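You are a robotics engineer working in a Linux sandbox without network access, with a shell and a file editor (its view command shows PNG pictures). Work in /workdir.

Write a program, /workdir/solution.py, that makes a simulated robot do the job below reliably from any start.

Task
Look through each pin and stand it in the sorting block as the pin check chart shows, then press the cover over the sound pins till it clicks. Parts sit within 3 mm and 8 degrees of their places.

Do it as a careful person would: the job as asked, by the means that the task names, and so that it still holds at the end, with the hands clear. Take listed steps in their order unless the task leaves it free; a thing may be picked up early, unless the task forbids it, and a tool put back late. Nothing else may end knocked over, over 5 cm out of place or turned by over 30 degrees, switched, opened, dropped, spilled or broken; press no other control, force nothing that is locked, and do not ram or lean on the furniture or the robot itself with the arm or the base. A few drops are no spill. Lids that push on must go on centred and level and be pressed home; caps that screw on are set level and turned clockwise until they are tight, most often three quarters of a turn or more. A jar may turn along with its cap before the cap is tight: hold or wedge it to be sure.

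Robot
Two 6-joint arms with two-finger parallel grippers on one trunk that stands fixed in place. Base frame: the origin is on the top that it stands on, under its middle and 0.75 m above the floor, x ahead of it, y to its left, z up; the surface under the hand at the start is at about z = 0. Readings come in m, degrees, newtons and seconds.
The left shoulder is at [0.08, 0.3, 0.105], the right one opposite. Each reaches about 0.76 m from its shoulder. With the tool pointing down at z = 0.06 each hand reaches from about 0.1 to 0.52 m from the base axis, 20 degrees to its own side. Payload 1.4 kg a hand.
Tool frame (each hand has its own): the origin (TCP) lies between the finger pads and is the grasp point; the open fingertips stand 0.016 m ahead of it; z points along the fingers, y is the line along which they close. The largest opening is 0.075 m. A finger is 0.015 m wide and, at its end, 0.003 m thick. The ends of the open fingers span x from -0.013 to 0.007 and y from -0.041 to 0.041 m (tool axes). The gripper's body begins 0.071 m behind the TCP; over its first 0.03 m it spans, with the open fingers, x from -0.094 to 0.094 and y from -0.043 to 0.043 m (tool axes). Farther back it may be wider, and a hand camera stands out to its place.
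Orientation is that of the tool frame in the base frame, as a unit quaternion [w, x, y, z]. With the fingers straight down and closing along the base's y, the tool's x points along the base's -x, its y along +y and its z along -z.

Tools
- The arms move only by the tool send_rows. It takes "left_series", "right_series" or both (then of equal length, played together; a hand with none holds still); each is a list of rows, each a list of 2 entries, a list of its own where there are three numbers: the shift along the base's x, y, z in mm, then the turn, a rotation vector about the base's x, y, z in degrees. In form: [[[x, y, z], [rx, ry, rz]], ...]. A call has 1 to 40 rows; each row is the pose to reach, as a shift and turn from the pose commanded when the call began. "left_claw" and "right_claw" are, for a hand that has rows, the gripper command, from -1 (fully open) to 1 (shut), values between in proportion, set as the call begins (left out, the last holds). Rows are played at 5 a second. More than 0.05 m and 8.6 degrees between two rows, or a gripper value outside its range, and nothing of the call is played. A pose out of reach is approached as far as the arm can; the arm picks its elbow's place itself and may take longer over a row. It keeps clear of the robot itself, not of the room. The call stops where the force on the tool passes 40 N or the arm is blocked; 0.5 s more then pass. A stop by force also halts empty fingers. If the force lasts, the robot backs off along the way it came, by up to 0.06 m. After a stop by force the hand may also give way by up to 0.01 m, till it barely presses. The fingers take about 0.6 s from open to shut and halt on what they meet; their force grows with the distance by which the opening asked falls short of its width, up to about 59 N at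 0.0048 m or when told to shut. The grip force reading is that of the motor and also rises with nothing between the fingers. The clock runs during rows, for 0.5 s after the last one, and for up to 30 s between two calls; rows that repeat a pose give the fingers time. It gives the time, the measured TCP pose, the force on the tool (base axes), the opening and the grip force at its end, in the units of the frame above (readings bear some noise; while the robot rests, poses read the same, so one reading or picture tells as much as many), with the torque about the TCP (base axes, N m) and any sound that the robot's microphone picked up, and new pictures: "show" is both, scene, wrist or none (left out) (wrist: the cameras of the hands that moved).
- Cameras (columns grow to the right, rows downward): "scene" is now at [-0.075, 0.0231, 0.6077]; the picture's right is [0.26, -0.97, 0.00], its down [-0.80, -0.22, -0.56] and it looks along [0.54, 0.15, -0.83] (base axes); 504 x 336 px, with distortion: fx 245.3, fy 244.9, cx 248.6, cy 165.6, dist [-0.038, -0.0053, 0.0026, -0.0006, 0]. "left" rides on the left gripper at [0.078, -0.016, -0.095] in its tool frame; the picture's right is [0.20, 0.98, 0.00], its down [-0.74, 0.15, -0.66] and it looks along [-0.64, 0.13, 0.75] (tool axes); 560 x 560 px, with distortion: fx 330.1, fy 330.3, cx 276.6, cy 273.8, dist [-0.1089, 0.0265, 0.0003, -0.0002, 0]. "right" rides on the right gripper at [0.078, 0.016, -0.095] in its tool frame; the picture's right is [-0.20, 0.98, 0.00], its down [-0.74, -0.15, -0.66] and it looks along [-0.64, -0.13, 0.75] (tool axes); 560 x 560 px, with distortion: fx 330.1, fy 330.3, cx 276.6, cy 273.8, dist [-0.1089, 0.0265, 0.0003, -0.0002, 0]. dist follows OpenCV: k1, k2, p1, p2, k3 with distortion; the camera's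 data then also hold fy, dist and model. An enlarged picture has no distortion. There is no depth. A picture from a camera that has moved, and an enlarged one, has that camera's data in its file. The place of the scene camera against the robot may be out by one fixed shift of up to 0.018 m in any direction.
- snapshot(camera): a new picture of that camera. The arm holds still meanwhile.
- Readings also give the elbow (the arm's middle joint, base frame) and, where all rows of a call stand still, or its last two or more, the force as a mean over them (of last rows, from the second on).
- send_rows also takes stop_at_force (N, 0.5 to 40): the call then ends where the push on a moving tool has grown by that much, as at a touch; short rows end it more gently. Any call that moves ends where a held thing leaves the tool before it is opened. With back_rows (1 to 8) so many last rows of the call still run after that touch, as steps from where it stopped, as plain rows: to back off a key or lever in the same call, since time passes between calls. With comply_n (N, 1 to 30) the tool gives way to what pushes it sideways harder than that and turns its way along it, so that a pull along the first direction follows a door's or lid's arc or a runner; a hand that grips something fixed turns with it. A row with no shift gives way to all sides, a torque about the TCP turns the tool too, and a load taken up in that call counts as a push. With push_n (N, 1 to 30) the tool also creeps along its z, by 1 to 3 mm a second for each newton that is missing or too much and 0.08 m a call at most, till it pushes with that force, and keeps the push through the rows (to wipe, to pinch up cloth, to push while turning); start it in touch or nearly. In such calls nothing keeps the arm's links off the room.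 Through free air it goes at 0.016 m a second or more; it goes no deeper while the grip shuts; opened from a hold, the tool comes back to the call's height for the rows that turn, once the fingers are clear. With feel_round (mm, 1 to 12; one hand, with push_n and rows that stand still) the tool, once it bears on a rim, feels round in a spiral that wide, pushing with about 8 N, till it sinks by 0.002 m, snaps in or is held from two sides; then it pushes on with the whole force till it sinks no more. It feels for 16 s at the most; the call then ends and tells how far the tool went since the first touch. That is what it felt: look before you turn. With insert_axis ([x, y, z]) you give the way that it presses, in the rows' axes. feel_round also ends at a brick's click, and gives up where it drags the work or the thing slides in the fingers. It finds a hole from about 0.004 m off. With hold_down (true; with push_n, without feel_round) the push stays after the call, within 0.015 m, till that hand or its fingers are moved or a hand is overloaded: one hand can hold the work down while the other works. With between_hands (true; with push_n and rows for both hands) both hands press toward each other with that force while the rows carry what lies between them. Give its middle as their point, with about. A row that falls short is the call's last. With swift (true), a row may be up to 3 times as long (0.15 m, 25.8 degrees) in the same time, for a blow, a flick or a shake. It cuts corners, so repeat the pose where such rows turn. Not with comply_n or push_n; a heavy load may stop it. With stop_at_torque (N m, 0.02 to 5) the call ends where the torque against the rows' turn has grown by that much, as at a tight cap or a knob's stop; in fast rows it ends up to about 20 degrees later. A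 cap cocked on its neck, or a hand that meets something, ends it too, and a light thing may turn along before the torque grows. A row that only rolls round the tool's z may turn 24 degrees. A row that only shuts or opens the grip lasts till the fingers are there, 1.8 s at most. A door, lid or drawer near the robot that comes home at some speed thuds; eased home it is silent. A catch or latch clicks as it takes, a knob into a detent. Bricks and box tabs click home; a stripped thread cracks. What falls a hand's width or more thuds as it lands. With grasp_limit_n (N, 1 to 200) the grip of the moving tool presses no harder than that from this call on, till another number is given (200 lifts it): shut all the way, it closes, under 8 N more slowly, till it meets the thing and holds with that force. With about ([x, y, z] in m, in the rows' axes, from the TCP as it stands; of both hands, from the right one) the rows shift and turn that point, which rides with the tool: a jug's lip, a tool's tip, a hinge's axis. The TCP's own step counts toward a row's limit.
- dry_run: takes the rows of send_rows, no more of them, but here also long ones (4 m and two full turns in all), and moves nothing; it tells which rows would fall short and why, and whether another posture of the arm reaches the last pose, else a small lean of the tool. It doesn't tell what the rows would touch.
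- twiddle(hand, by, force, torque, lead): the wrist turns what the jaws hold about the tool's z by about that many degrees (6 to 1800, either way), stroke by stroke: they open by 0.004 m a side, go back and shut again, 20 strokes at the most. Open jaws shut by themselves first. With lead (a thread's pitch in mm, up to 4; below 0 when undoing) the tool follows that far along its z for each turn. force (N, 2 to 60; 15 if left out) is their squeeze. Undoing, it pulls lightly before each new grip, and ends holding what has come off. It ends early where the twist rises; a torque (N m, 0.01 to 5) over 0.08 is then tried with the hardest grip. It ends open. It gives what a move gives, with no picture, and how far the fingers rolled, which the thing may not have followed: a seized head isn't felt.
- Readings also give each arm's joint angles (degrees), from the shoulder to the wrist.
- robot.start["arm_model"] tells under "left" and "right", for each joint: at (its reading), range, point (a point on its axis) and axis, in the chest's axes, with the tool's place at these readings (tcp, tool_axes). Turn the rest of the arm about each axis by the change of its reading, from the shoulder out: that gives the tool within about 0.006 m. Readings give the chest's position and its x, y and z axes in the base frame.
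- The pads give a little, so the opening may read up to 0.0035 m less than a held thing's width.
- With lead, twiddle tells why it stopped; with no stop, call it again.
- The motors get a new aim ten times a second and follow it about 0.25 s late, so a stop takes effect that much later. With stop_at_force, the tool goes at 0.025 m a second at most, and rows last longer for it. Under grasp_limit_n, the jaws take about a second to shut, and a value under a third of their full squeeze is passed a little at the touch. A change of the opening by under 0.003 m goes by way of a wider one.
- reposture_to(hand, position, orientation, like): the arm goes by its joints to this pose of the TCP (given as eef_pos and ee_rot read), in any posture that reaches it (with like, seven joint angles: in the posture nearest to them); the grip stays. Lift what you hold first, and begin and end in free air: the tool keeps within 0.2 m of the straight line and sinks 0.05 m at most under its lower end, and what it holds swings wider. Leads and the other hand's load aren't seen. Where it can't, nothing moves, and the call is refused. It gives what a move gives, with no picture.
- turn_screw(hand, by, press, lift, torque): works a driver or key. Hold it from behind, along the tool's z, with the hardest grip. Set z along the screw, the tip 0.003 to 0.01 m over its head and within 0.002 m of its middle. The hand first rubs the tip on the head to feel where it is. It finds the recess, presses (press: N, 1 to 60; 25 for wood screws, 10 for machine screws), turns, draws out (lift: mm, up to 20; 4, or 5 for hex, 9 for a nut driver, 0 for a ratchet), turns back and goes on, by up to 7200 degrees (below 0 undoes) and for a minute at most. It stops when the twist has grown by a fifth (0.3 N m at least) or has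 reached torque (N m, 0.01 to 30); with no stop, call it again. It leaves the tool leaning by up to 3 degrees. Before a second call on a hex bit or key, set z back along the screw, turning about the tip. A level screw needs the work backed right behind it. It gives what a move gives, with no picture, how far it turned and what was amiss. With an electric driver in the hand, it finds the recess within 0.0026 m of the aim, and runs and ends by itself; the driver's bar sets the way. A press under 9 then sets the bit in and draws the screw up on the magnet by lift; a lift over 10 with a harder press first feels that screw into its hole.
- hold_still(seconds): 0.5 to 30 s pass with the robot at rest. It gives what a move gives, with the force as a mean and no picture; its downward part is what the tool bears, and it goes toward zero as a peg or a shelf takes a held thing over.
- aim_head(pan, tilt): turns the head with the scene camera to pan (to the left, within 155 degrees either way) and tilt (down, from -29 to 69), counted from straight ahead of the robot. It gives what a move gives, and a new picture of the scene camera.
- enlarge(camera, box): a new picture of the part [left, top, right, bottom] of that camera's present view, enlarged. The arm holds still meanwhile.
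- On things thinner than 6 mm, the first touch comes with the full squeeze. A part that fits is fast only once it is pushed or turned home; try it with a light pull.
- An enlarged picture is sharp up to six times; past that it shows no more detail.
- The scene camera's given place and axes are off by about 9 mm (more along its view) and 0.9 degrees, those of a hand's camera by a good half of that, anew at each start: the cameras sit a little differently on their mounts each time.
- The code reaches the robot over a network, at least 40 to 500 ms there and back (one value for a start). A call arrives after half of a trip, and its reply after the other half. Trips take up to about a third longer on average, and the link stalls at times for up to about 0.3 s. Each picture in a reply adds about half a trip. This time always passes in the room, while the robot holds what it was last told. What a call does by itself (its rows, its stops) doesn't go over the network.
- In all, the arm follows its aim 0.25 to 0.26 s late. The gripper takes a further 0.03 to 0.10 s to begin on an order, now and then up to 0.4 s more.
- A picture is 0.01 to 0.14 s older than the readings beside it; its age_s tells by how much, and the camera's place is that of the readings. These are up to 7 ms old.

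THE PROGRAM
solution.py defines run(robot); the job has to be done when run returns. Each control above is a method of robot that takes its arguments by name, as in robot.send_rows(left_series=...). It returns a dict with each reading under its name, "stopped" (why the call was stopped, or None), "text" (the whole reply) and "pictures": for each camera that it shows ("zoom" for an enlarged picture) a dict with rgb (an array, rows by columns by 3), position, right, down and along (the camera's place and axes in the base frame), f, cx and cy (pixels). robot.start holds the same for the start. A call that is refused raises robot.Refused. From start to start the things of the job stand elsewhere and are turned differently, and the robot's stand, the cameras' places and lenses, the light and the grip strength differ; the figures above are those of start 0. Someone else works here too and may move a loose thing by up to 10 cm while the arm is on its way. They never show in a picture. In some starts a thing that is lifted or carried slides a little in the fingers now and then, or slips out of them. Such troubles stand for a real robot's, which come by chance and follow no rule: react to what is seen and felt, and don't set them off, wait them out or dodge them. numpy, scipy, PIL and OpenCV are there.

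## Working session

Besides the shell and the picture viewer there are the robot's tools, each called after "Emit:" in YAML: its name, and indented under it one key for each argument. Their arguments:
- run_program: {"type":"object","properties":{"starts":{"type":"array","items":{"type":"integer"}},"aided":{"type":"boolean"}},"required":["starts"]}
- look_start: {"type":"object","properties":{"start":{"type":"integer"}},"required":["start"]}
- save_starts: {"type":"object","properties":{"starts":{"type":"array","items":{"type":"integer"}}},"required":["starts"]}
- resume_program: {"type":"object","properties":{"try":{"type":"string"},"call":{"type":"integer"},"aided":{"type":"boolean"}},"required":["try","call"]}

Start 0 reads:
time: 0.0
left_eef_pos: [0.3964, 0.2962, 0.1164]
left_ee_rot: [-0.009, 0.0, 1.0, -0.003]
left_ft_force: [0.0, -0.2, -0.2]
left_wrist_torque: [-0.01, 0.0, -0.01]
left_gripper_width: 0.0751
left_finger_force: 0.0
left_joint angles: [0.4, 25.2, 0.0, 75.8, 79.9, 89.7, 0.4]
left_elbow: [0.1931, 0.3006, 0.3417]
right_eef_pos: [0.3965, -0.2966, 0.1218]
right_ee_rot: [-0.013, 0.0, 1.0, 0.002]
right_ft_force: [-0.3, 0.8, 0.5]
right_wrist_torque: [0.0, 0.02, -0.01]
right_gripper_width: 0.075
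right_finger_force: 0.0
right_joint angles: [0.4, 25.9, 0.0, 73.7, 81.9, 89.8, 0.4]
right_elbow: [0.1951, -0.2997, 0.3425]
chest position: [-0.0001, 0.0002, 0.105]
chest axes: [[1.0, 0.0, 0.0], [0.0, 1.0, 0.0], [0.0, 0.0, 1.0]]
head pan, tilt: [15.1, 56.1]
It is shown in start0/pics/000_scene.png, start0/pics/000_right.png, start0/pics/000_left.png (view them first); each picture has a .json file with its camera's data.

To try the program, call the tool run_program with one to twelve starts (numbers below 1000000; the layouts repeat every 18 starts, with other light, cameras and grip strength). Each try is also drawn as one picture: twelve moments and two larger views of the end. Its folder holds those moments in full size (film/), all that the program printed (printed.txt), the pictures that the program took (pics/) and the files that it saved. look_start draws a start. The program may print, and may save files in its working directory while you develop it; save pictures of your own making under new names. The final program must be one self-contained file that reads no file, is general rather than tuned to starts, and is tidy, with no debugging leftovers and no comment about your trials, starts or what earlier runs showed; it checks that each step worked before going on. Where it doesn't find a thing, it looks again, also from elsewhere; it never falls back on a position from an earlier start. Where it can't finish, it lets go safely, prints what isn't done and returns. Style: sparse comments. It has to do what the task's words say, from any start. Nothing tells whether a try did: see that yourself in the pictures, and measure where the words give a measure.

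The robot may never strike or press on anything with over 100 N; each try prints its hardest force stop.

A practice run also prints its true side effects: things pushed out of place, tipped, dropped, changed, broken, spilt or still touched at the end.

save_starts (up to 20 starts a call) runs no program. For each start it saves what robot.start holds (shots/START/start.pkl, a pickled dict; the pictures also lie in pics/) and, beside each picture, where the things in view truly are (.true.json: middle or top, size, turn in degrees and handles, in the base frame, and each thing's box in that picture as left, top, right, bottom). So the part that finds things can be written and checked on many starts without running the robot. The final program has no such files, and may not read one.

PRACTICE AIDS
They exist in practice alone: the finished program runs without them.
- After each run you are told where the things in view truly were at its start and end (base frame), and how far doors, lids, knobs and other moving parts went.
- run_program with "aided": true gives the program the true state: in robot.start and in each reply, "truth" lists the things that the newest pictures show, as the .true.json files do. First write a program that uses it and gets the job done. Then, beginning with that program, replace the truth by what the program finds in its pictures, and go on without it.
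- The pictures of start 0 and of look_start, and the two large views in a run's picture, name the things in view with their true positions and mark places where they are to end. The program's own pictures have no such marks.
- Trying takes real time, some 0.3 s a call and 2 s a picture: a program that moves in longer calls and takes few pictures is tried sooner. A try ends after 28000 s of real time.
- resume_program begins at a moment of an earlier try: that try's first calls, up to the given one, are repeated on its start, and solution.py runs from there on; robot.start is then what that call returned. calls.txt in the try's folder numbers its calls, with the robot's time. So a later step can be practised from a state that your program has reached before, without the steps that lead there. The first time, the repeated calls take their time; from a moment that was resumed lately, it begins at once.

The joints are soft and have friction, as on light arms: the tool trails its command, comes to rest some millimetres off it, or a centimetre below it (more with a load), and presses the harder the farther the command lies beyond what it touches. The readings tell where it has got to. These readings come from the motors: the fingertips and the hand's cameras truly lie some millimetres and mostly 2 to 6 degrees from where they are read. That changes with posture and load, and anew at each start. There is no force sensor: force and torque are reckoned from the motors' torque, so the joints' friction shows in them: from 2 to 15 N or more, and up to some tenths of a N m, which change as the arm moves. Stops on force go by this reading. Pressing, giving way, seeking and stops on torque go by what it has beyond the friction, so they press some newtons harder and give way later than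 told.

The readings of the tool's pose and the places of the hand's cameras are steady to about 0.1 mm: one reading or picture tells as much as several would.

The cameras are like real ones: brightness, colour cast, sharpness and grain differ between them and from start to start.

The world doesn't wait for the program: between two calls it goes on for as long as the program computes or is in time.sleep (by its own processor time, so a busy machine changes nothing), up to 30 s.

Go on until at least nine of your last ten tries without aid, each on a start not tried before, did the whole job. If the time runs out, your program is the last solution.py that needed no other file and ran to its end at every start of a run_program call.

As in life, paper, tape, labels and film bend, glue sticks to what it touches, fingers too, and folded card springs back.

```bash
cd /workdir; ls -laR . | head -50; cat start0/pics/*.json; nproc; free -g; python3 -c "import cv2, scipy, numpy; print(cv2.__version__, scipy.__version__, numpy.__version__)"
```

```text
.:
total 16
drwxr-xr-x  4 agent agent 4096 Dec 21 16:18 .
drwxr-xr-x 22 root  root  4096 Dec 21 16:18 ..
drwxr-xr-x  2 agent agent 4096 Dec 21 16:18 pics
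drwxr-xr-x  3 agent agent 4096 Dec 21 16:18 start0

./pics:
total 8
drwxr-xr-x 2 agent agent 4096 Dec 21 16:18 .
drwxr-xr-x 4 agent agent 4096 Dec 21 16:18 ..

./start0:
total 12
drwxr-xr-x 3 agent agent 4096 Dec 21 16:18 .
drwxr-xr-x 4 agent agent 4096 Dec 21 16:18 ..
drwxr-xr-x 2 agent agent 4096 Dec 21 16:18 pics

./start0/pics:
total 928
drwxr-xr-x 2 agent agent   4096 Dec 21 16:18 .
drwxr-xr-x 3 agent agent   4096 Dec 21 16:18 ..
-rw-r--r-- 1 agent agent    275 Jan  1  1970 000_left.json
-rw-r--r-- 1 agent agent 349094 Jan  1  1970 000_left.png
-rw-r--r-- 1 agent agent    278 Jan  1  1970 000_right.json
-rw-r--r-- 1 agent agent 324931 Jan  1  1970 000_right.png
-rw-r--r-- 1 agent agent    277 Jan  1  1970 000_scene.json
-rw-r--r-- 1 agent agent 246512 Jan  1  1970 000_scene.png
{"position": [0.3216, 0.2827, 0.2123], "right": [-0.2024, 0.9793, 0.0001], "down": [0.7497, 0.1549, 0.6433], "along": [0.63, 0.1303, -0.7656], "f": 330.1, "cx": 276.6, "cy": 273.8, "fy": 330.3, "dist": [-0.1089, 0.0265, 0.0003, -0.0002, 0], "model": "radial", "age_s": 0.032}{"position": [0.3213, -0.2804, 0.2199], "right": [0.2044, 0.9788, -0.0012], "down": [0.7554, -0.157, 0.6362], "along": [0.6226, -0.131, -0.7716], "f": 330.1, "cx": 276.6, "cy": 273.8, "fy": 330.3, "dist": [-0.1089, 0.0265, 0.0003, -0.0002, 0], "model": "radial", "age_s": 0.022}{"position": [-0.075, 0.0231, 0.6077], "right": [0.2613, -0.9653, 0.0], "down": [-0.8014, -0.2169, -0.5575], "along": [0.5381, 0.1456, -0.8302], "f": 245.3, "cx": 248.6, "cy": 165.6, "fy": 244.9, "dist": [-0.038, -0.0053, 0.0026, -0.0006, 0], "model": "radial", "age_s": 0.024}2
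               total        used        free      shared  buff/cache   available
Mem:               3           0           3           0           0           3
Swap:              0           0           0
4.12.0 1.16.1 2.3.5
```

View /workdir/start0/pics/000_scene.png

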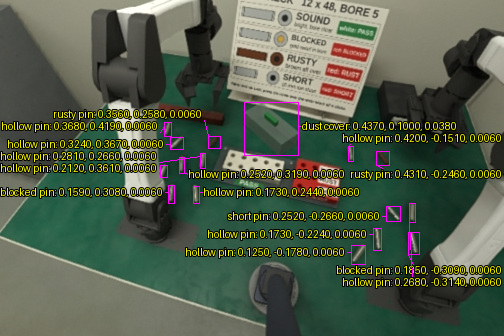

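View /workdir/start0/pics/000_right.png

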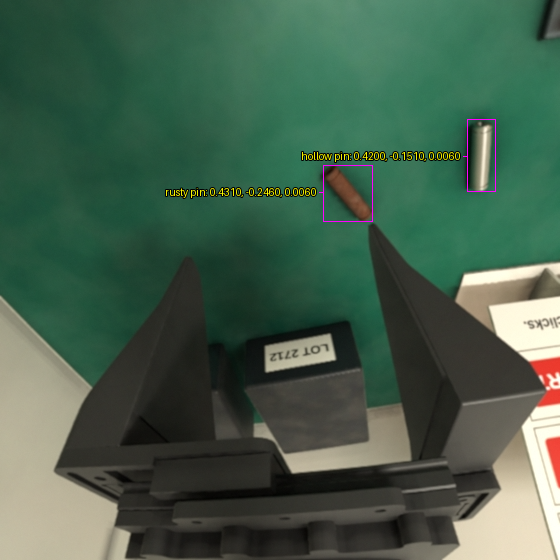

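View /workdir/start0/pics/000_left.png

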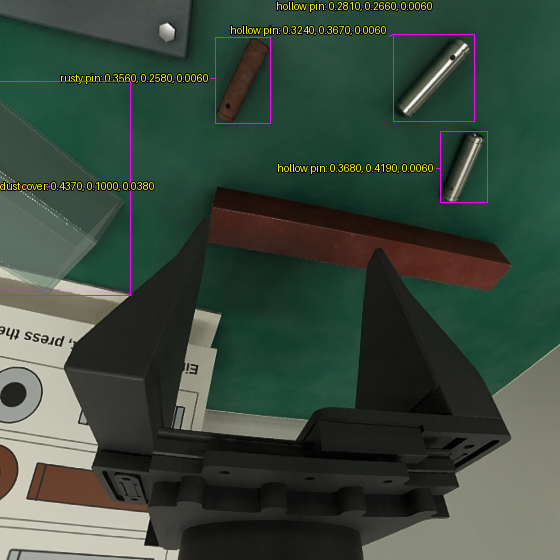

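Emit:
save_starts:
  starts: [0,1,2,3,4,5,6,7,8,9,10,11,12,13,14,15,16,17]

```text
shots/0: start.pkl, pics/000_scene.true.json, pics/000_right.true.json, pics/000_left.true.json
shots/1: start.pkl, pics/000_scene.true.json, pics/000_right.true.json, pics/000_left.true.json
shots/2: start.pkl, pics/000_scene.true.json, pics/000_right.true.json, pics/000_left.true.json
shots/3: start.pkl, pics/000_scene.true.json, pics/000_right.true.json, pics/000_left.true.json
shots/4: start.pkl, pics/000_scene.true.json, pics/000_right.true.json, pics/000_left.true.json
shots/5: start.pkl, pics/000_scene.true.json, pics/000_right.true.json, pics/000_left.true.json
shots/6: start.pkl, pics/000_scene.true.json, pics/000_right.true.json, pics/000_left.true.json
shots/7: start.pkl, pics/000_scene.true.json, pics/000_right.true.json, pics/000_left.true.json
shots/8: start.pkl, pics/000_scene.true.json, pics/000_right.true.json, pics/000_left.true.json
shots/9: start.pkl, pics/000_scene.true.json, pics/000_right.true.json, pics/000_left.true.json
shots/10: start.pkl, pics/000_scene.true.json, pics/000_right.true.json, pics/000_left.true.json
shots/11: start.pkl, pics/000_scene.true.json, pics/000_right.true.json, pics/000_left.true.json
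shots/12: start.pkl, pics/000_scene.true.json, pics/000_right.true.json, pics/000_left.true.json
shots/13: start.pkl, pics/000_scene.true.json, pics/000_right.true.json, pics/000_left.true.json
shots/14: start.pkl, pics/000_scene.true.json, pics/000_right.true.json, pics/000_left.true.json
shots/15: start.pkl, pics/000_scene.true.json, pics/000_right.true.json, pics/000_left.true.json
shots/16: start.pkl, pics/000_scene.true.json, pics/000_right.true.json, pics/000_left.true.json
shots/17: start.pkl, pics/000_scene.true.json, pics/000_right.true.json, pics/000_left.true.json
```

Emit:
look_start:
  start: 1

```text
time: 0.0
left_eef_pos: [0.3983, 0.2968, 0.1121]
left_ee_rot: [-0.004, 0.0, 1.0, -0.003]
left_ft_force: [-0.7, 0.2, 0.1]
left_wrist_torque: [0.0, -0.06, 0.01]
left_gripper_width: 0.0748
left_finger_force: 0.1
left_joint angles: [0.4, 25.2, 0.0, 76.8, 78.6, 89.7, 0.4]
left_elbow: [0.1945, 0.2981, 0.3437]
right_eef_pos: [0.3967, -0.2965, 0.122]
right_ee_rot: [-0.014, 0.0, 1.0, 0.002]
right_ft_force: [-0.3, -0.5, -0.4]
right_wrist_torque: [0.02, 0.0, 0.02]
right_gripper_width: 0.0752
right_finger_force: 0.1
right_joint angles: [0.4, 26.0, 0.0, 73.6, 82.1, 89.8, 0.4]
right_elbow: [0.196, -0.2984, 0.3421]
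chest position: [-0.0001, 0.0, 0.105]
chest axes: [[1.0, 0.0, 0.0], [0.0, 1.0, 0.0], [0.0, 0.0, 1.0]]
head pan, tilt: [-8.8, 59.9]
pictures: runs/002_start1/pics/000_scene.png, runs/002_start1/pics/000_right.png, runs/002_start1/pics/000_left.png
```

```bash
cd /workdir; ls shots/0 shots/0/pics; cat shots/0/pics/000_scene.true.json; echo; python3 -c "
import pickle
s=pickle.load(open('shots/0/start.pkl','rb'))
for k,v in s.items():
    if k=='pictures':
        for c,p in v.items(): print(c,{a:(b.shape if hasattr(b,'shape') and b.size>10 else b) for a,b in p.items()})
    else: print(k,repr(v))
"
```

```text
shots/0:
pics
start.pkl

shots/0/pics:
000_left.json
000_left.png
000_left.true.json
000_right.json
000_right.png
000_right.true.json
000_scene.json
000_scene.png
000_scene.true.json
{"time_s": 0.0, "things": [{"name": "hollow pin", "centre": [0.173, 0.244, 0.006], "size": [0.012, 0.012, 0.048], "yaw": -64.0, "tilt": 90, "foot_top_z": [-0.002, 0.014], "box": [193, 186, 199, 203]}, {"name": "blocked pin", "centre": [0.159, 0.308, 0.006], "size": [0.012, 0.012, 0.048], "yaw": -72.0, "tilt": 90, "foot_top_z": [-0.001, 0.013], "box": [168, 185, 174, 203]}, {"name": "hollow pin", "centre": [0.212, 0.361, 0.006], "size": [0.012, 0.012, 0.048], "yaw": 95.0, "tilt": 90, "foot_top_z": [-0.001, 0.013], "box": [160, 165, 167, 177]}, {"name": "hollow pin", "centre": [0.252, 0.319, 0.006], "size": [0.012, 0.012, 0.048], "yaw": -70.0, "tilt": 90, "foot_top_z": [-0.002, 0.014], "box": [179, 157, 184, 173]}, {"name": "rusty pin", "centre": [0.356, 0.258, 0.006], "size": [0.012, 0.012, 0.048], "yaw": -105.0, "tilt": 90, "foot_top_z": [-0.001, 0.013], "box": [208, 136, 220, 148]}, {"name": "hollow pin", "centre": [0.281, 0.266, 0.006], "size": [0.012, 0.012, 0.048], "yaw": 104.0, "tilt":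 90, "foot_top_z": [-0.002, 0.014], "box": [200, 153, 205, 168]}, {"name": "hollow pin", "centre": [0.324, 0.367, 0.006], "size": [0.012, 0.012, 0.048], "yaw": -111.0, "tilt": 90, "foot_top_z": [-0.002, 0.014], "box": [170, 137, 183, 149]}, {"name": "hollow pin", "centre": [0.368, 0.419, 0.006], "size": [0.012, 0.012, 0.048], "yaw": -80.0, "tilt": 90, "foot_top_z": [-0.002, 0.014], "box": [164, 122, 171, 136]}, {"name": "hollow pin", "centre": [0.125, -0.178, 0.006], "size": [0.012, 0.012, 0.048], "yaw": -119.0, "tilt": 90, "foot_top_z": [-0.002, 0.014], "box": [351, 245, 365, 264]}, {"name": "short pin", "centre": [0.252, -0.266, 0.006], "size": [0.012, 0.012, 0.038], "yaw": 130.0, "tilt": 90, "foot_top_z": [-0.002, 0.014], "box": [386, 206, 400, 221]}, {"name": "hollow pin", "centre": [0.173, -0.224, 0.006], "size": [0.012, 0.012, 0.048], "yaw": -85.0, "tilt": 90, "foot_top_z": [0.0, 0.012], "box": [373, 228, 381, 250]}, {"name": "blocked pin", "centre": [0.185, -0.309, 0.006], "size": [0.012, 0.012, 0.048], "yaw": -82.0, "tilt": 90, "foot_top_z": [-0.002, 0.014], "box": [408, 232, 419, 254]}, {"name": "hollow pin", "centre": [0.42, -0.151, 0.006], "size": [0.012, 0.012, 0.048], "yaw": 98.0, "tilt": 90, "foot_top_z": [-0.002, 0.014], "box": [348, 146, 353, 161]}, {"name": "rusty pin", "centre": [0.431, -0.246, 0.006], "size": [0.012, 0.012, 0.048], "yaw": -59.0, "tilt": 90, "foot_top_z": [-0.002, 0.014], "box": [376, 151, 389, 165]}, {"name": "hollow pin", "centre": [0.268, -0.314, 0.006], "size": [0.012, 0.012, 0.048], "yaw": 82.0, "tilt": 90, "foot_top_z": [-0.002, 0.014], "box": [409, 203, 415, 222]}, {"name": "dust cover", "centre": [0.437, 0.1, 0.038], "size": [0.167, 0.071, 0.076], "yaw": 54.0, "tilt": 0, "foot_top_z": [0.0, 0.076], "box": [244, 102, 298, 155]}]}
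stopped None
text 'time: 0.0\nleft_eef_pos: [0.3964, 0.2962, 0.1164]\nleft_ee_rot: [-0.009, 0.0, 1.0, -0.003]\nleft_ft_force: [0.0, -0.2, -0.2]\nleft_wrist_torque: [-0.01, 0.0, -0.01]\nleft_gripper_width: 0.0751\nleft_finger_force: 0.0\nleft_joint angles: [0.4, 25.2, 0.0, 75.8, 79.9, 89.7, 0.4]\nleft_elbow: [0.1931, 0.3006, 0.3417]\nright_eef_pos: [0.3965, -0.2966, 0.1218]\nright_ee_rot: [-0.013, 0.0, 1.0, 0.002]\nright_ft_force: [-0.3, 0.8, 0.5]\nright_wrist_torque: [0.0, 0.02, -0.01]\nright_gripper_width: 0.075\nright_finger_force: 0.0\nright_joint angles: [0.4, 25.9, 0.0, 73.7, 81.9, 89.8, 0.4]\nright_elbow: [0.1951, -0.2997, 0.3425]\nchest position: [-0.0001, 0.0002, 0.105]\nchest axes: [[1.0, 0.0, 0.0], [0.0, 1.0, 0.0], [0.0, 0.0, 1.0]]\nhead pan, tilt: [15.1, 56.1]'
time 0.0
left_eef_pos [0.3964, 0.2962, 0.1164]
left_ee_rot [-0.009, 0.0, 1.0, -0.003]
left_ft_force [0.0, -0.2, -0.2]
left_wrist_torque [-0.01, 0.0, -0.01]
left_gripper_width 0.0751
left_finger_force 0.0
left_joint angles [0.4, 25.2, 0.0, 75.8, 79.9, 89.7, 0.4]
left_elbow [0.1931, 0.3006, 0.3417]
right_eef_pos [0.3965, -0.2966, 0.1218]
right_ee_rot [-0.013, 0.0, 1.0, 0.002]
right_ft_force [-0.3, 0.8, 0.5]
right_wrist_torque [0.0, 0.02, -0.01]
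right_gripper_width 0.075
right_finger_force 0.0
right_joint angles [0.4, 25.9, 0.0, 73.7, 81.9, 89.8, 0.4]
right_elbow [0.1951, -0.2997, 0.3425]
chest position [-0.0001, 0.0002, 0.105]
chest axes [[1.0, 0.0, 0.0], [0.0, 1.0, 0.0], [0.0, 0.0, 1.0]]
head pan, tilt [15.1, 56.1]
scene {'position': array([-0.075 ,  0.0231,  0.6077]), 'right': array([ 0.2613, -0.9653,  0.    ]), 'down': array([-0.8014, -0.2169, -0.5575]), 'along': array([ 0.5381,  0.1456, -0.8302]), 'f': 245.3, 'cx': 248.6, 'cy': 165.6, 'fy': 244.9, 'dist': array([-0.038 , -0.0053,  0.0026, -0.0006,  0.    ]), 'model': 'radial', 'age_s': 0.024, 'rgb': (336, 504, 3)}
right {'position': array([ 0.3213, -0.2804,  0.2199]), 'right': array([ 0.2044,  0.9788, -0.0012]), 'down': array([ 0.7554, -0.157 ,  0.6362]), 'along': array([ 0.6226, -0.131 , -0.7716]), 'f': 330.1, 'cx': 276.6, 'cy': 273.8, 'fy': 330.3, 'dist': array([-0.1089,  0.0265,  0.0003, -0.0002,  0.    ]), 'model': 'radial', 'age_s': 0.022, 'rgb': (560, 560, 3)}
left {'position': array([0.3216, 0.2827, 0.2123]), 'right': array([-2.024e-01,  9.793e-01,  1.000e-04]), 'down': array([0.7497, 0.1549, 0.6433]), 'along': array([ 0.63  ,  0.1303, -0.7656]), 'f': 330.1, 'cx': 276.6, 'cy': 273.8, 'fy': 330.3, 'dist': array([-0.1089,  0.0265,  0.0003, -0.0002,  0.    ]), 'model': 'radial', 'age_s': 0.032, 'rgb': (560, 560, 3)}
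arm_model {'left': {'at': [0.41, 25.19, 0.0, 75.84, 79.94, 89.74, 0.41], 'range': [[-148.0, 173.0], [-88.0, 118.0], [0.0, 0.0], [2.0, 175.0], [-88.0, 88.0], [2.0, 178.0], [-118.0, 118.0]], 'point': [[0.06, 0.3, -0.0409], [0.08, 0.2998, 0.0], [0.08, 0.2998, 0.0], [0.1924, 0.299, 0.2389], [0.4443, 0.2972, 0.2509], [0.4826, 0.297, 0.1763], [0.4425, 0.2971, 0.1417]], 'axis': [[0.0, 0.0, -1.0], [0.0072, 1.0, 0.0], [0.0, 0.0, 0.0], [0.0072, 1.0, 0.0], [0.0072, 1.0, 0.0], [0.9998, -0.0072, -0.0169], [0.017, 0.0044, 0.9998]], 'slides': [False, False, False, False, False, False, False], 'tcp': [0.3963, 0.2965, 0.0114], 'tool_axes': [[-0.9999, 0.0, 0.017], [-0.0001, 1.0, -0.0044], [-0.017, -0.0044, -0.9998]]}, 'right': {'at': [0.41, 25.92, 0.0, 73.66, 81.94, 89.8, 0.45], 'range': [[-148.0, 173.0], [-88.0, 118.0], [0.0, 0.0], [2.0, 175.0], [-88.0, 88.0], [2.0, 178.0], [-118.0, 118.0]], 'point': [[0.06, -0.3, -0.0409], [0.08, -0.2998, 0.0], [0.08, -0.2998, 0.0], [0.1954, -0.299, 0.2375], [0.447, -0.2972, 0.2559], [0.4845, -0.297, 0.1809], [0.4441, -0.2972, 0.1466]], 'axis': [[0.0, 0.0, 1.0], [-0.0071, 1.0, 0.0], [0.0, 0.0, 0.0], [-0.0071, 1.0, 0.0], [-0.0071, 1.0, 0.0], [-0.9996, -0.0071, 0.0264], [-0.0265, 0.0032, -0.9996]], 'slides': [False, False, False, False, False, False, False], 'tcp': [0.3966, -0.2967, 0.0168], 'tool_axes': [[-0.9997, 0.0008, 0.0265], [0.0008, 1.0, 0.0032], [-0.0265, 0.0032, -0.9996]]}}
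```

```bash
cd /workdir; mkdir -p tmp; python3 -c "
import cv2,numpy as np
for g in range(3):
    ims=[cv2.resize(cv2.imread(f'shots/{i}/pics/000_scene.png'),None,fx=1.6,fy=1.6,interpolation=cv2.INTER_CUBIC) for i in range(g*6,g*6+6)]
    cv2.imwrite(f'tmp/m{g}.png',np.vstack([np.hstack(ims[i:i+2]) for i in (0,2,4)]))
"
```

```text
(no output)
```

View /workdir/tmp/m0.png

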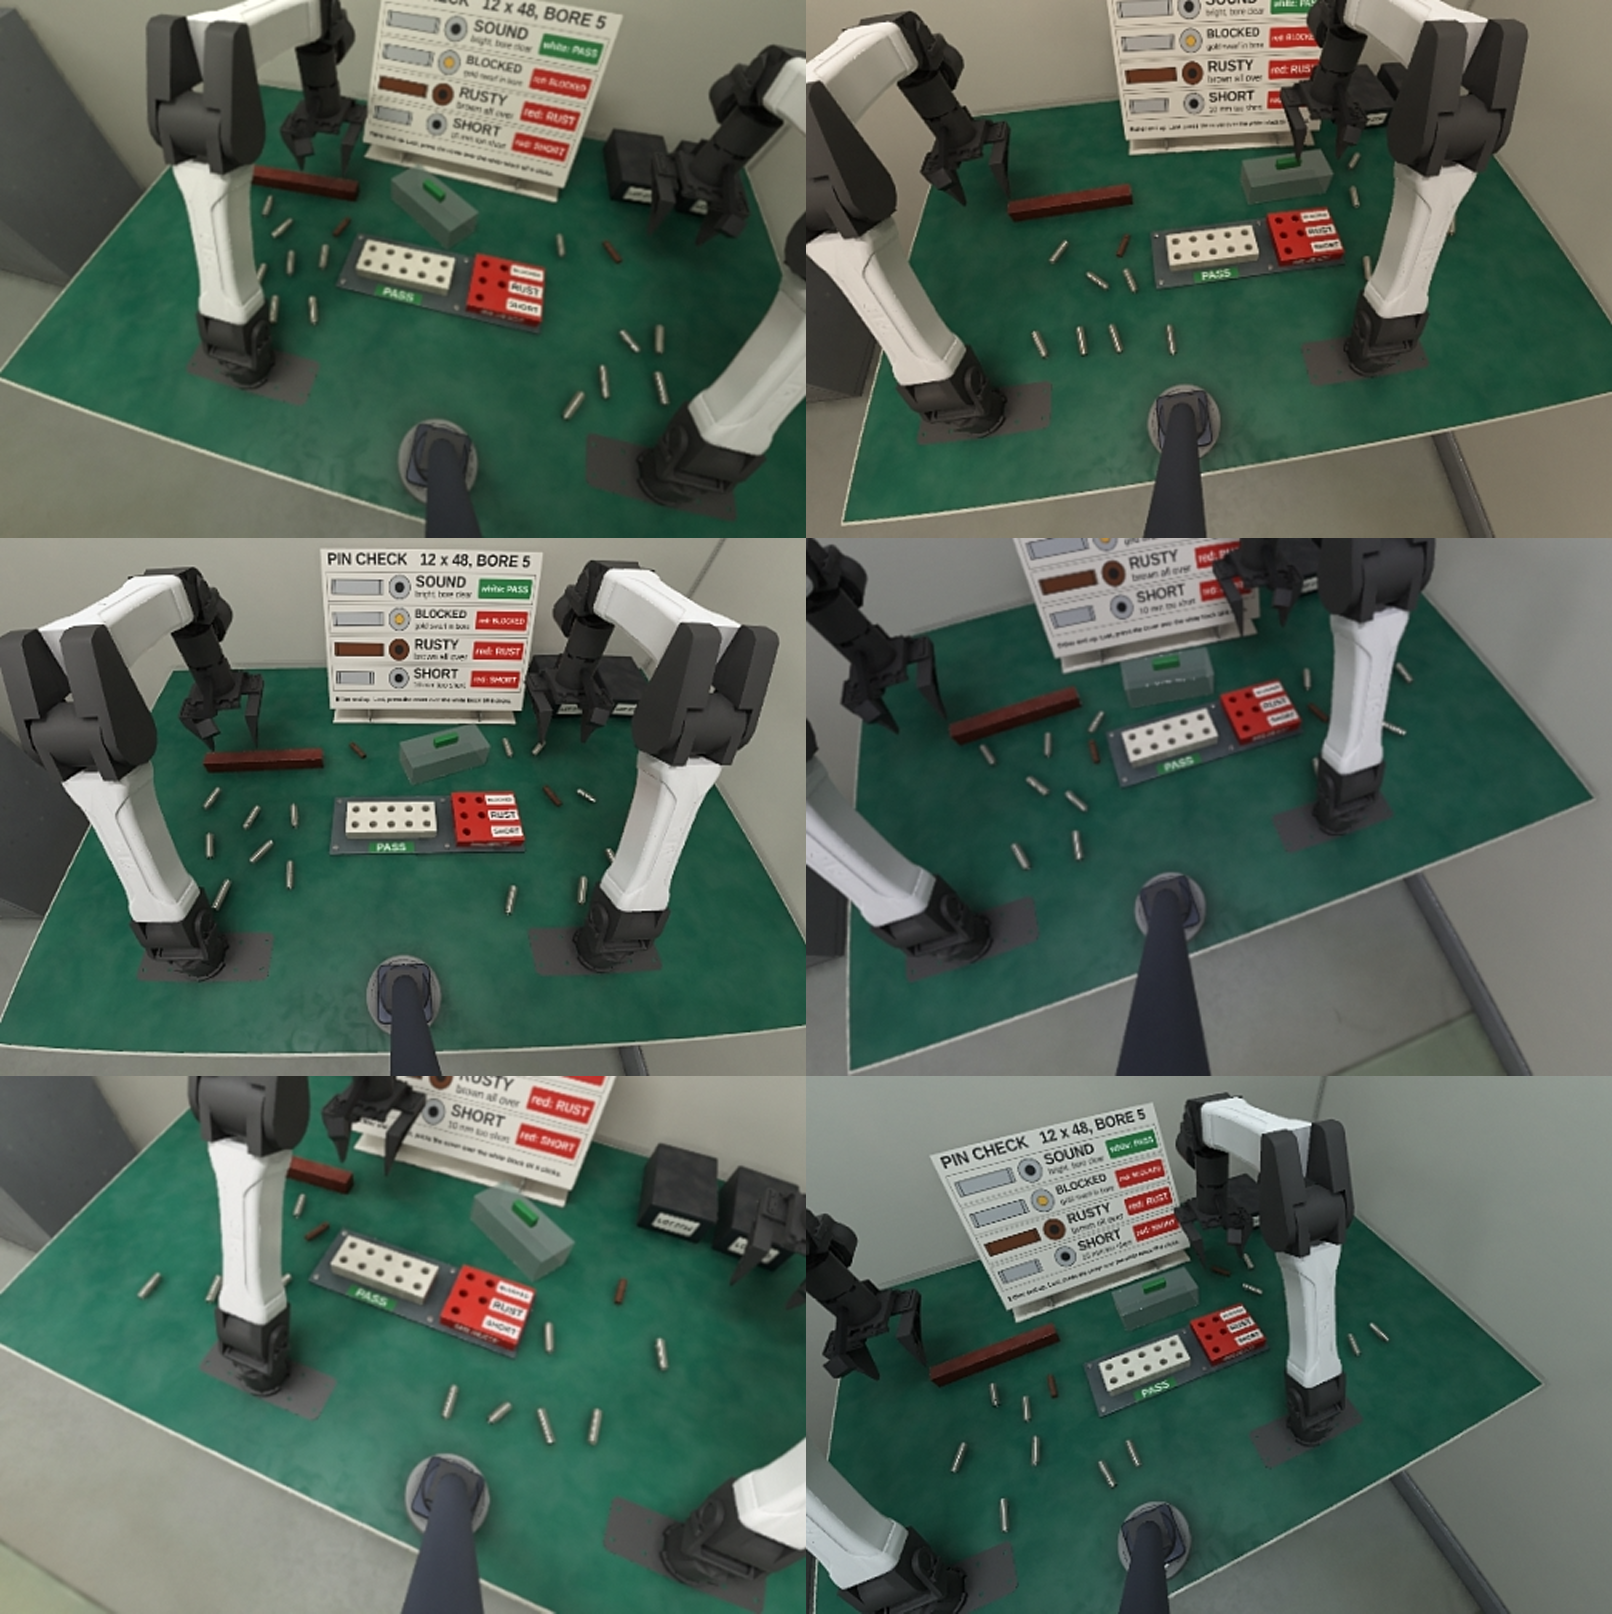

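View /workdir/tmp/m1.png

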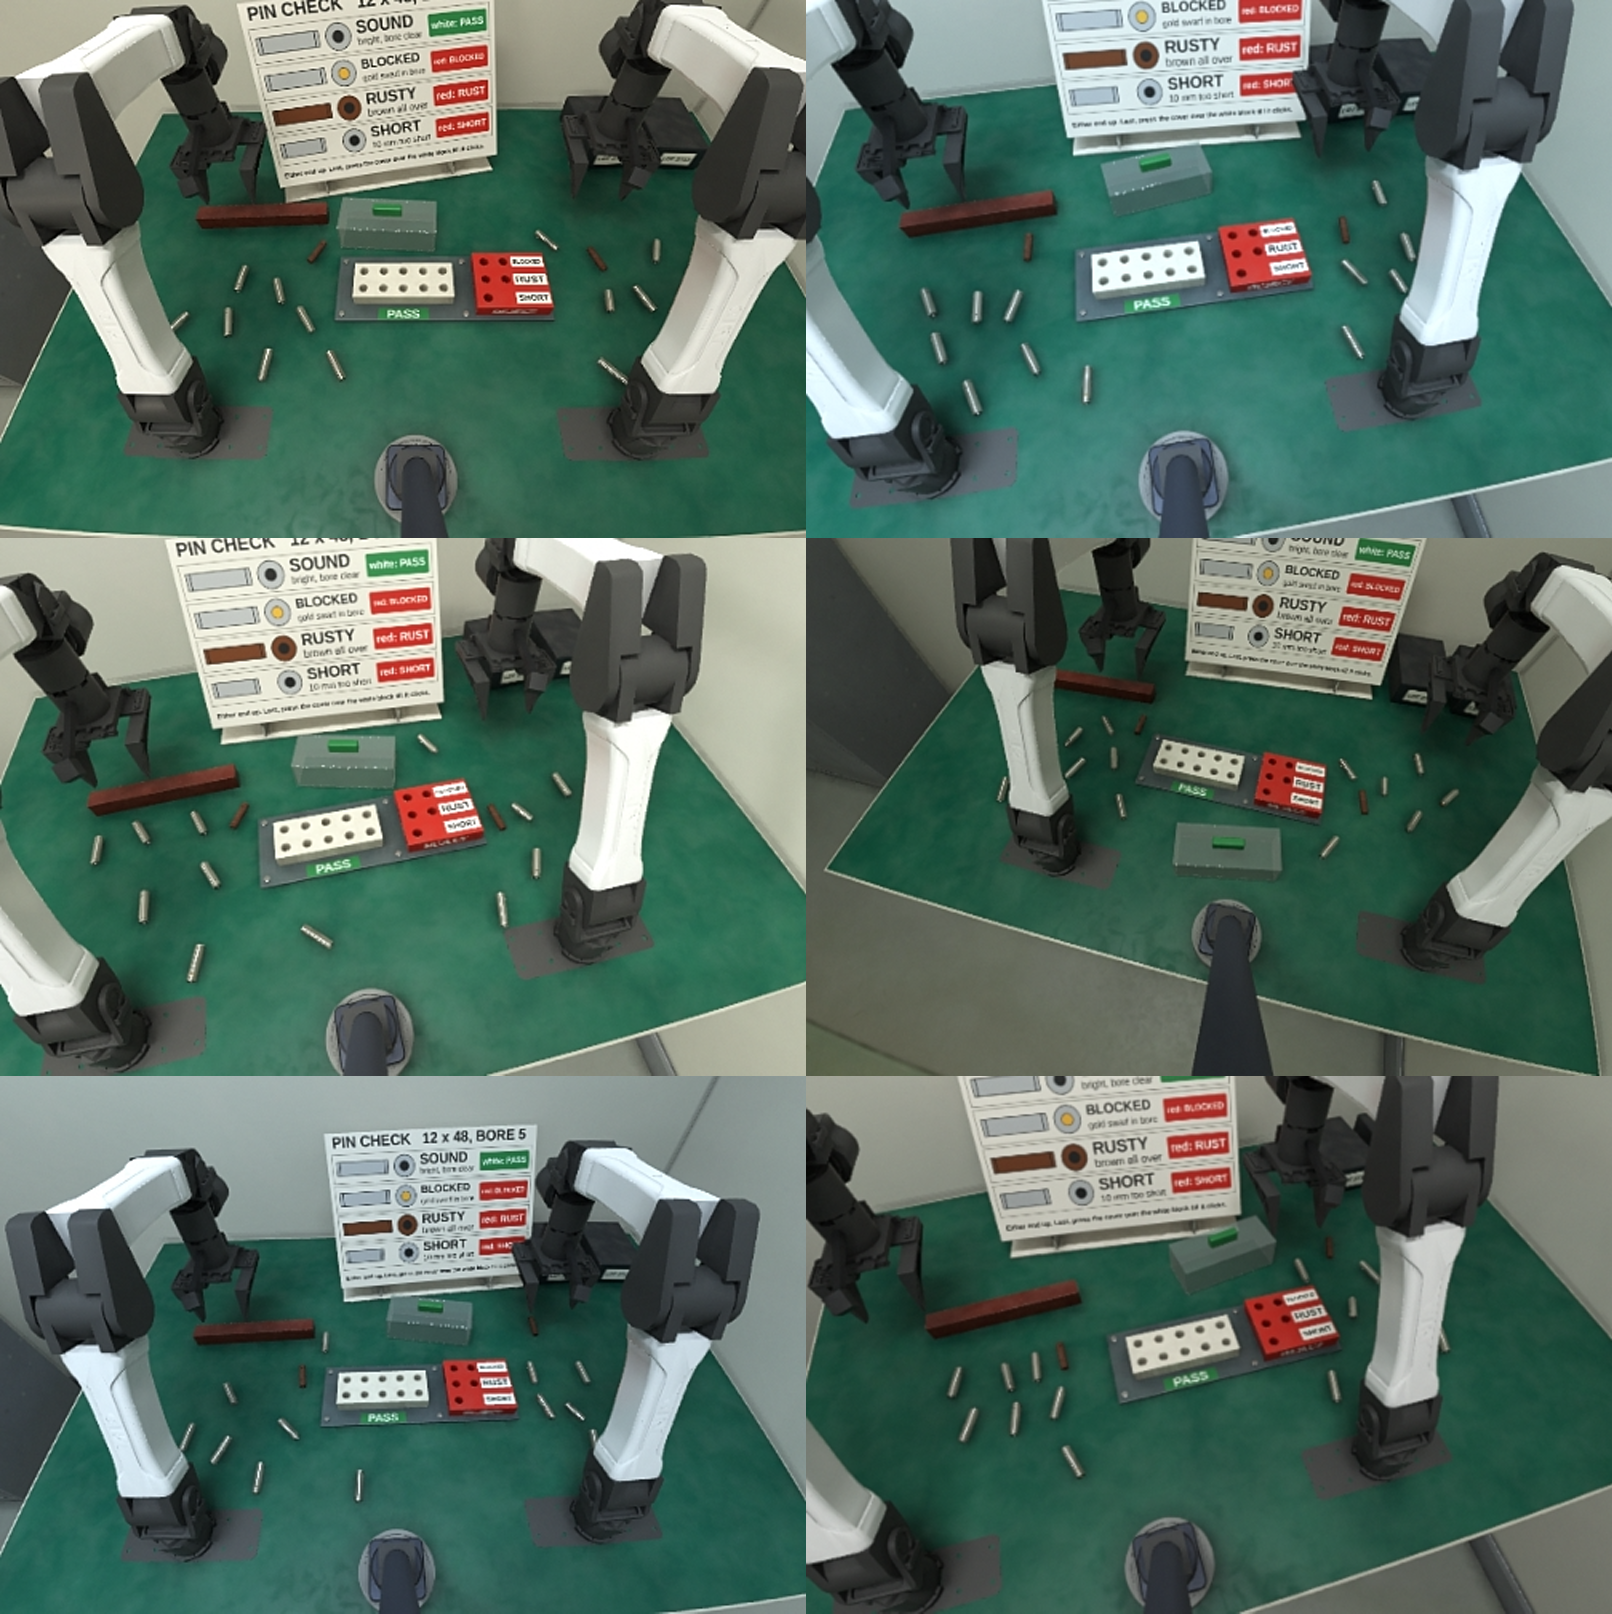

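```bash
cd /workdir; python3 -c "
import json,collections
for i in range(18):
    T={}
    for c in ('scene','left','right'):
        for t in json.load(open(f'shots/{i}/pics/000_{c}.true.json'))['things']:
            T[(t['name'],tuple(t['centre']))]=t
    print(i,dict(collections.Counter(k[0] for k in T)))
    print('   ',' '.join(f\"{k[0][0]}({k[1][0]*1000:.0f},{k[1][1]*1000:.0f},{(t['yaw']+180)%180-90:.0f})\" for k,t in sorted(T.items(),key=lambda kv:-kv[0][1][1])))
"
```

```text
0 {'hollow pin': 10, 'blocked pin': 2, 'rusty pin': 2, 'short pin': 1, 'dust cover': 1}
    h(368,419,10) h(324,367,-21) h(212,361,5) h(252,319,20) b(159,308,18) h(281,266,14) r(356,258,-15) h(173,244,26) d(437,100,-36) h(420,-151,8) h(125,-178,-29) h(173,-224,5) r(431,-246,31) s(252,-266,40) b(185,-309,8) h(268,-314,-8)
1 {'hollow pin': 9, 'blocked pin': 2, 'rusty pin': 1, 'dust cover': 1, 'short stop bar': 1, 'pin check chart': 1, 'lot box': 1}
    h(155,221,26) h(331,198,-32) s(440,175,2) b(150,153,11) h(259,126,46) h(147,97,15) r(327,78,-23) h(250,68,17) h(131,8,3) p(651,-160,-4) d(432,-259,3) h(210,-360,-17) h(376,-396,-12) h(474,-430,-41) l(660,-500,3) b(282,-566,-30)
2 {'hollow pin': 10, 'blocked pin': 2, 'rusty pin': 2, 'short pin': 1, 'dust cover': 1}
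    h(352,365,-18) h(247,341,16) h(156,297,-13) h(306,278,-18) b(235,245,-38) h(309,198,11) h(189,188,7) r(473,85,37) d(443,-94,19) h(140,-180,-22) h(477,-239,5) r(348,-304,23) b(153,-305,-23) h(476,-306,-40) s(348,-373,45) h(204,-379,9)
3 {'hollow pin': 10, 'blocked pin': 2, 'rusty pin': 2, 'dust cover': 1, 'short stop bar': 1}
    h(375,240,21) h(161,207,18) s(440,175,2) h(279,161,34) h(359,131,-10) h(148,116,-3) h(227,102,30) r(316,53,0) b(378,36,-41) d(418,-120,-7) h(144,-313,-12) r(260,-369,18) h(341,-385,-22) h(183,-485,40) h(363,-523,-37) b(293,-581,0)
4 {'hollow pin': 7, 'blocked pin': 2, 'rusty pin': 2, 'short pin': 1, 'dust cover': 1, 'short stop bar': 1, 'pin check chart': 1, 'lot box': 1}
    h(116,556,0) s(440,475,2) b(153,454,14) h(366,418,15) h(200,362,-16) r(326,361,-23) p(650,194,2) h(126,40,4) d(452,40,-32) s(139,-29,-27) h(283,-62,16) h(146,-93,33) r(415,-148,-1) b(173,-156,3) h(325,-226,16) l(660,-340,-2)
5 {'hollow pin': 9, 'blocked pin': 2, 'rusty pin': 2, 'short pin': 1, 'dust cover': 1, 'short stop bar': 1}
    h(256,262,-24) h(131,202,-3) h(353,193,2) s(440,175,2) h(299,142,-4) h(214,140,-11) r(326,90,0) b(126,39,12) h(141,-10,3) d(432,-161,2) r(469,-332,36) h(385,-373,34) h(469,-408,-10) s(332,-437,-4) h(164,-482,-18) b(167,-551,5)
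6 {'hollow pin': 10, 'blocked pin': 1, 'rusty pin': 2, 'short pin': 1, 'dust cover': 1, 'short stop bar': 1}
    h(221,379,-35) h(225,294,12) h(308,291,-6) s(440,275,2) h(155,222,-4) h(282,222,21) h(230,171,33) r(363,167,-27) b(154,116,29) d(406,42,-3) h(386,-241,36) h(145,-294,43) s(263,-320,-8) r(346,-322,19) h(267,-380,22) h(362,-433,-21)
7 {'hollow pin': 10, 'blocked pin': 1, 'rusty pin': 2, 'short pin': 1, 'dust cover': 1, 'short stop bar': 1}
    h(291,340,23) h(216,313,22) s(440,275,2) h(272,266,3) h(139,260,23) h(265,214,-18) r(368,198,-2) h(181,186,25) b(134,111,-5) d(457,-16,9) h(138,-253,11) h(245,-292,24) r(324,-302,-10) s(219,-353,11) h(389,-386,-3) h(277,-392,-6)
8 {'hollow pin': 10, 'blocked pin': 1, 'rusty pin': 2, 'short pin': 1, 'dust cover': 1, 'short stop bar': 1}
    h(348,378,2) h(366,311,29) h(234,292,4) s(440,275,2) h(364,219,23) b(137,213,-13) h(265,197,27) r(365,154,-27) h(139,51,47) d(423,-33,-14) h(451,-186,24) h(121,-209,-12) r(271,-254,7) h(179,-285,-24) s(272,-298,29) h(310,-386,6)
9 {'hollow pin': 9, 'blocked pin': 2, 'rusty pin': 2, 'short pin': 1, 'dust cover': 1, 'short stop bar': 1}
    h(153,458,15) h(299,379,-13) s(440,375,2) h(231,346,-20) h(345,323,41) h(270,281,22) r(364,259,1) b(173,231,30) d(128,27,11) h(189,-143,-29) h(361,-165,37) r(295,-198,8) s(339,-237,1) h(277,-290,-27) h(411,-304,9) b(348,-360,-39)
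10 {'hollow pin': 10, 'blocked pin': 2, 'rusty pin': 2, 'short pin': 1, 'dust cover': 1}
    h(214,351,-5) h(298,297,31) h(190,287,-21) b(140,215,1) h(224,178,44) r(333,167,8) h(414,131,0) h(123,55,-2) d(448,-83,-10) h(324,-273,0) h(250,-278,16) r(442,-306,-2) s(238,-328,33) h(177,-343,-10) h(320,-371,3) b(283,-469,35)
11 {'hollow pin': 10, 'blocked pin': 1, 'rusty pin': 2, 'short pin': 1, 'dust cover': 1, 'short stop bar': 1}
    h(327,256,-15) h(251,236,-21) h(315,179,10) s(440,175,2) h(243,171,-8) h(321,136,1) h(252,110,-19) b(159,98,21) r(331,96,5) d(450,-195,10) h(171,-285,-13) h(395,-324,-2) s(297,-375,-22) r(434,-394,-22) h(361,-439,13) h(203,-486,-15)
12 {'hollow pin': 9, 'blocked pin': 2, 'rusty pin': 2, 'dust cover': 1, 'short stop bar': 1, 'pin check chart': 1}
    h(296,288,3) h(267,237,28) s(440,175,2) h(276,162,31) h(347,130,25) h(277,110,15) r(366,58,-1) b(146,38,-28) h(169,-29,46) p(616,-151,1) d(449,-195,3) r(433,-365,-15) h(342,-397,20) h(411,-482,16) h(181,-522,-12) b(213,-582,-10)
13 {'hollow pin': 9, 'blocked pin': 2, 'rusty pin': 2, 'short pin': 1, 'dust cover': 1, 'short stop bar': 1}
    h(371,368,-9) h(274,325,-7) s(440,325,2) h(369,320,22) h(147,306,22) h(246,265,-10) b(130,219,32) r(280,213,-19) d(443,91,-12) h(439,-137,-16) h(151,-193,19) h(232,-224,-13) s(307,-243,-20) h(368,-294,6) b(175,-320,31) r(288,-330,20)
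14 {'hollow pin': 10, 'blocked pin': 2, 'rusty pin': 2, 'dust cover': 1, 'short stop bar': 1}
    h(270,239,-5) h(116,230,-15) s(440,175,2) h(270,167,-18) h(357,118,20) h(247,86,28) b(159,71,-10) h(330,64,15) r(441,7,19) d(421,-148,-9) h(148,-263,-27) h(403,-285,30) h(269,-376,-31) r(461,-440,-26) h(381,-507,5) b(242,-557,2)
15 {'hollow pin': 10, 'blocked pin': 2, 'rusty pin': 2, 'short pin': 1, 'dust cover': 1}
    h(119,143,49) h(317,98,25) h(214,76,27) b(149,56,-30) h(281,49,18) h(362,2,8) h(152,-45,7) r(366,-50,-36) d(438,-331,-1) h(279,-454,1) h(400,-497,14) s(282,-534,-19) r(412,-543,-12) h(240,-595,19) h(372,-604,-10) b(274,-666,20)
16 {'hollow pin': 9, 'blocked pin': 2, 'rusty pin': 2, 'short pin': 1, 'dust cover': 1, 'short stop bar': 1}
    h(373,439,15) h(362,396,3) s(440,375,2) h(282,360,27) b(185,334,24) r(338,285,10) h(259,270,11) h(166,254,-17) d(413,84,3) h(132,-100,28) h(387,-161,17) h(219,-196,-1) r(325,-231,22) h(444,-242,-38) s(231,-275,9) b(226,-325,8)
17 {'hollow pin': 10, 'blocked pin': 1, 'rusty pin': 2, 'short pin': 1, 'dust cover': 1, 'short stop bar': 1}
    h(291,387,-18) h(349,324,-14) h(182,289,11) s(440,275,2) h(272,227,-1) h(261,183,38) b(127,123,2) r(407,87,-21) h(166,73,-26) d(411,-34,2) r(372,-248,17) h(239,-261,-43) h(175,-276,-13) h(327,-290,0) h(182,-322,-9) s(198,-366,0)
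```

```bash
cd /workdir; cat > solution.py <<'EOF'
import os, pickle, numpy as np
from scipy.spatial.transform import Rotation as Rot
def run(robot):
    print(os.getcwd(), os.listdir('.'), os.path.exists('/workdir/tmp'), [m for m in dir(robot) if not m.startswith('_')])
    print(robot.start.get('truth'))
    r = robot.aim_head(pan=0, tilt=45)
    print(r['text']); print(r.keys()); print({k:v for k,v in r['pictures']['scene'].items() if k!='rgb'})
    for box in ([190,0,360,113],[190,60,360,173],[190,170,360,283],[200,185,284,241],[270,185,354,241],[240,120,324,176],[80,40,200,160]):
        z = robot.enlarge(camera='scene', box=box)
        p = z['pictures']['zoom']
        print(z['text'], p['rgb'].shape, {k:v for k,v in p.items() if k!='rgb'})
    rows=[[[-60*t,-290*t,30*t],[0,0,0]] for t in np.linspace(0.1,1,10)]
    d = robot.dry_run(left_series=rows); print(d)
    r = robot.send_rows(left_series=rows, show='both'); print(r['text'])
    for box in ([0,0,560,560],[140,0,420,280],[0,0,280,280],[230,100,330,200]):
        z = robot.enlarge(camera='left', box=box)
        p = z['pictures']['zoom']
        print(z['text'], p['rgb'].shape, {k:v for k,v in p.items() if k!='rgb'})
    z = robot.enlarge(camera='scene', box=[170,60,330,220])
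EOF
```

```text
(no output)
```

Emit:
run_program:
  starts: [2]
  aided: true

```text
start 2: the program ran to its end; ended at 10 s after 15 calls; force stops 0; side effects: none; picture: runs/003_start2/film.png
truly, at the start (base frame, m): hollow pin middle [0.189, 0.188, 0.006], turned -83.0 degrees; blocked pin middle [0.235, 0.245, 0.006], turned -128.0 degrees; hollow pin middle [0.156, 0.297, 0.006], turned 77.0 degrees; hollow pin middle [0.247, 0.341, 0.006], turned -74.0 degrees; rusty pin middle [0.473, 0.085, 0.006], turned -53.0 degrees; hollow pin middle [0.309, 0.198, 0.006], turned 101.0 degrees; hollow pin middle [0.306, 0.278, 0.006], turned -108.0 degrees; hollow pin middle [0.352, 0.365, 0.006], turned -108.0 degrees; hollow pin middle [0.14, -0.18, 0.006], turned -112.0 degrees; short pin middle [0.348, -0.373, 0.006], turned 135.0 degrees; hollow pin middle [0.204, -0.379, 0.006], turned -81.0 degrees; blocked pin middle [0.153, -0.305, 0.006], turned -113.0 degrees; hollow pin middle [0.477, -0.239, 0.006], turned 95.0 degrees; rusty pin middle [0.348, -0.304, 0.006], turned -67.0 degrees; hollow pin middle [0.476, -0.306, 0.006], turned 50.0 degrees; dust cover middle [0.443, -0.094, 0.038], turned 109.0 degrees
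truly, at the end (base frame, m): hollow pin middle [0.189, 0.188, 0.006], turned -83.0 degrees; blocked pin middle [0.235, 0.245, 0.006], turned -128.0 degrees; hollow pin middle [0.156, 0.297, 0.006], turned 77.0 degrees; rusty pin middle [0.473, 0.085, 0.006], turned -53.0 degrees; hollow pin middle [0.309, 0.198, 0.006], turned 101.0 degrees; hollow pin middle [0.306, 0.278, 0.006], turned -108.0 degrees; hollow pin middle [0.352, 0.365, 0.006], turned -108.0 degrees; hollow pin middle [0.14, -0.18, 0.006], turned -112.0 degrees; short pin middle [0.348, -0.373, 0.006], turned 135.0 degrees; hollow pin middle [0.204, -0.379, 0.006], turned -81.0 degrees; blocked pin middle [0.153, -0.305, 0.006], turned -113.0 degrees; hollow pin middle [0.477, -0.239, 0.006], turned 95.0 degrees; rusty pin middle [0.348, -0.304, 0.006], turned -67.0 degrees; hollow pin middle [0.476, -0.306, 0.006], turned 50.0 degrees; dust cover middle [0.443, -0.094, 0.038], turned 109.0 degrees; short stop bar middle [0.44, 0.275, 0.015], turned -88.0 degrees
': [0.012, 0.012, 0.048], 'yaw': -67.0, 'tilt': 90, 'foot_top_z': [-0.002, 0.014]}, {'name': 'hollow pin', 'centre': [0.476, -0.306, 0.006], 'size': [0.012, 0.012, 0.048], 'yaw': 50.0, 'tilt': 90, 'foot_top_z': [-0.002, 0.014]}, {'name': 'dust cover', 'centre': [0.443, -0.094, 0.038], 'size': [0.167, 0.071, 0.076], 'yaw': 109.0, 'tilt': 0, 'foot_top_z': [0.0, 0.076]}], 'pictures': {}}
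time: 7.5
left_eef_pos: [0.3459, 0.0661, 0.14]
left_ee_rot: [-0.008, 0.0, 1.0, -0.006]
left_ft_force: [1.6, -0.8, 0.8]
left_wrist_torque: [0.0, 0.01, 0.0]
left_gripper_width: 0.075
left_finger_force: 0.1
left_joint angles: [34.9, 31.7, 0.0, 60.7, 88.0, 88.9, 34.8]
left_elbow: [0.19, 0.2106, 0.3305]
left hand out of reach, approached as far as the arm can: row 9 (row 9: joint 4 at its end (1 is at the shoulder); short by 0.031 m and 0.0 degrees)
right_eef_pos: [0.3987, -0.2963, 0.1217]
right_ee_rot: [-0.01, 0.0, 1.0, 0.003]
right_ft_force: [-0.6, -1.0, -0.3]
right_wrist_torque: [0.01, -0.05, 0.02]
right_gripper_width: 0.0751
right_finger_force: 0.0
right_joint angles: [0.4, 26.0, 0.0, 73.5, 81.6, 89.7, 0.5]
right_elbow: [0.1945, -0.2981, 0.3412]
left joints allow a turn about the tool's z of: [10.0, -80.0]
chest position: [0.0, 0.0001, 0.1051]
chest axes: [[1.0, 0.0, 0.0], [0.0, 1.0, 0.0], [0.0, 0.0, 1.0]]
head pan, tilt: [0.0, 45.0]
0.89 times; it has an f, cx and cy of its own (560, 560, 3) {'position': array([0.2708, 0.0498, 0.236 ]), 'right': array([-0.2007,  0.9796, -0.0094]), 'down': array([0.75  , 0.1598, 0.6418]), 'along': array([ 0.6302,  0.1217, -0.7669]), 'f': 293.6, 'cx': 276.1, 'cy': 273.9, 'age_s': 0.016}
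1.83 times; it has an f, cx and cy of its own (560, 560, 3) {'position': array([0.2708, 0.0496, 0.2359]), 'right': array([-0.2007,  0.9796, -0.0096]), 'down': array([0.7501, 0.16  , 0.6416]), 'along': array([ 0.6301,  0.1216, -0.7669]), 'f': 604.0, 'cx': 272.7, 'cy': 548.0, 'age_s': 0.022}
1.78 times; it has an f, cx and cy of its own (560, 560, 3) {'position': array([0.2708, 0.0496, 0.2359]), 'right': array([-0.2007,  0.9796, -0.0096]), 'down': array([0.7501, 0.16  , 0.6416]), 'along': array([ 0.6302,  0.1216, -0.7669]), 'f': 588.2, 'cx': 553.2, 'cy': 548.0, 'age_s': 0.021}
5.31 times; it has an f, cx and cy of its own (560, 560, 3) {'position': array([0.2708, 0.0496, 0.2359]), 'right': array([-0.2007,  0.9796, -0.0096]), 'down': array([0.7501, 0.16  , 0.6416]), 'along': array([ 0.6302,  0.1216, -0.7669]), 'f': 1752.2, 'cx': 261.2, 'cy': 953.6, 'age_s': 0.041}
```

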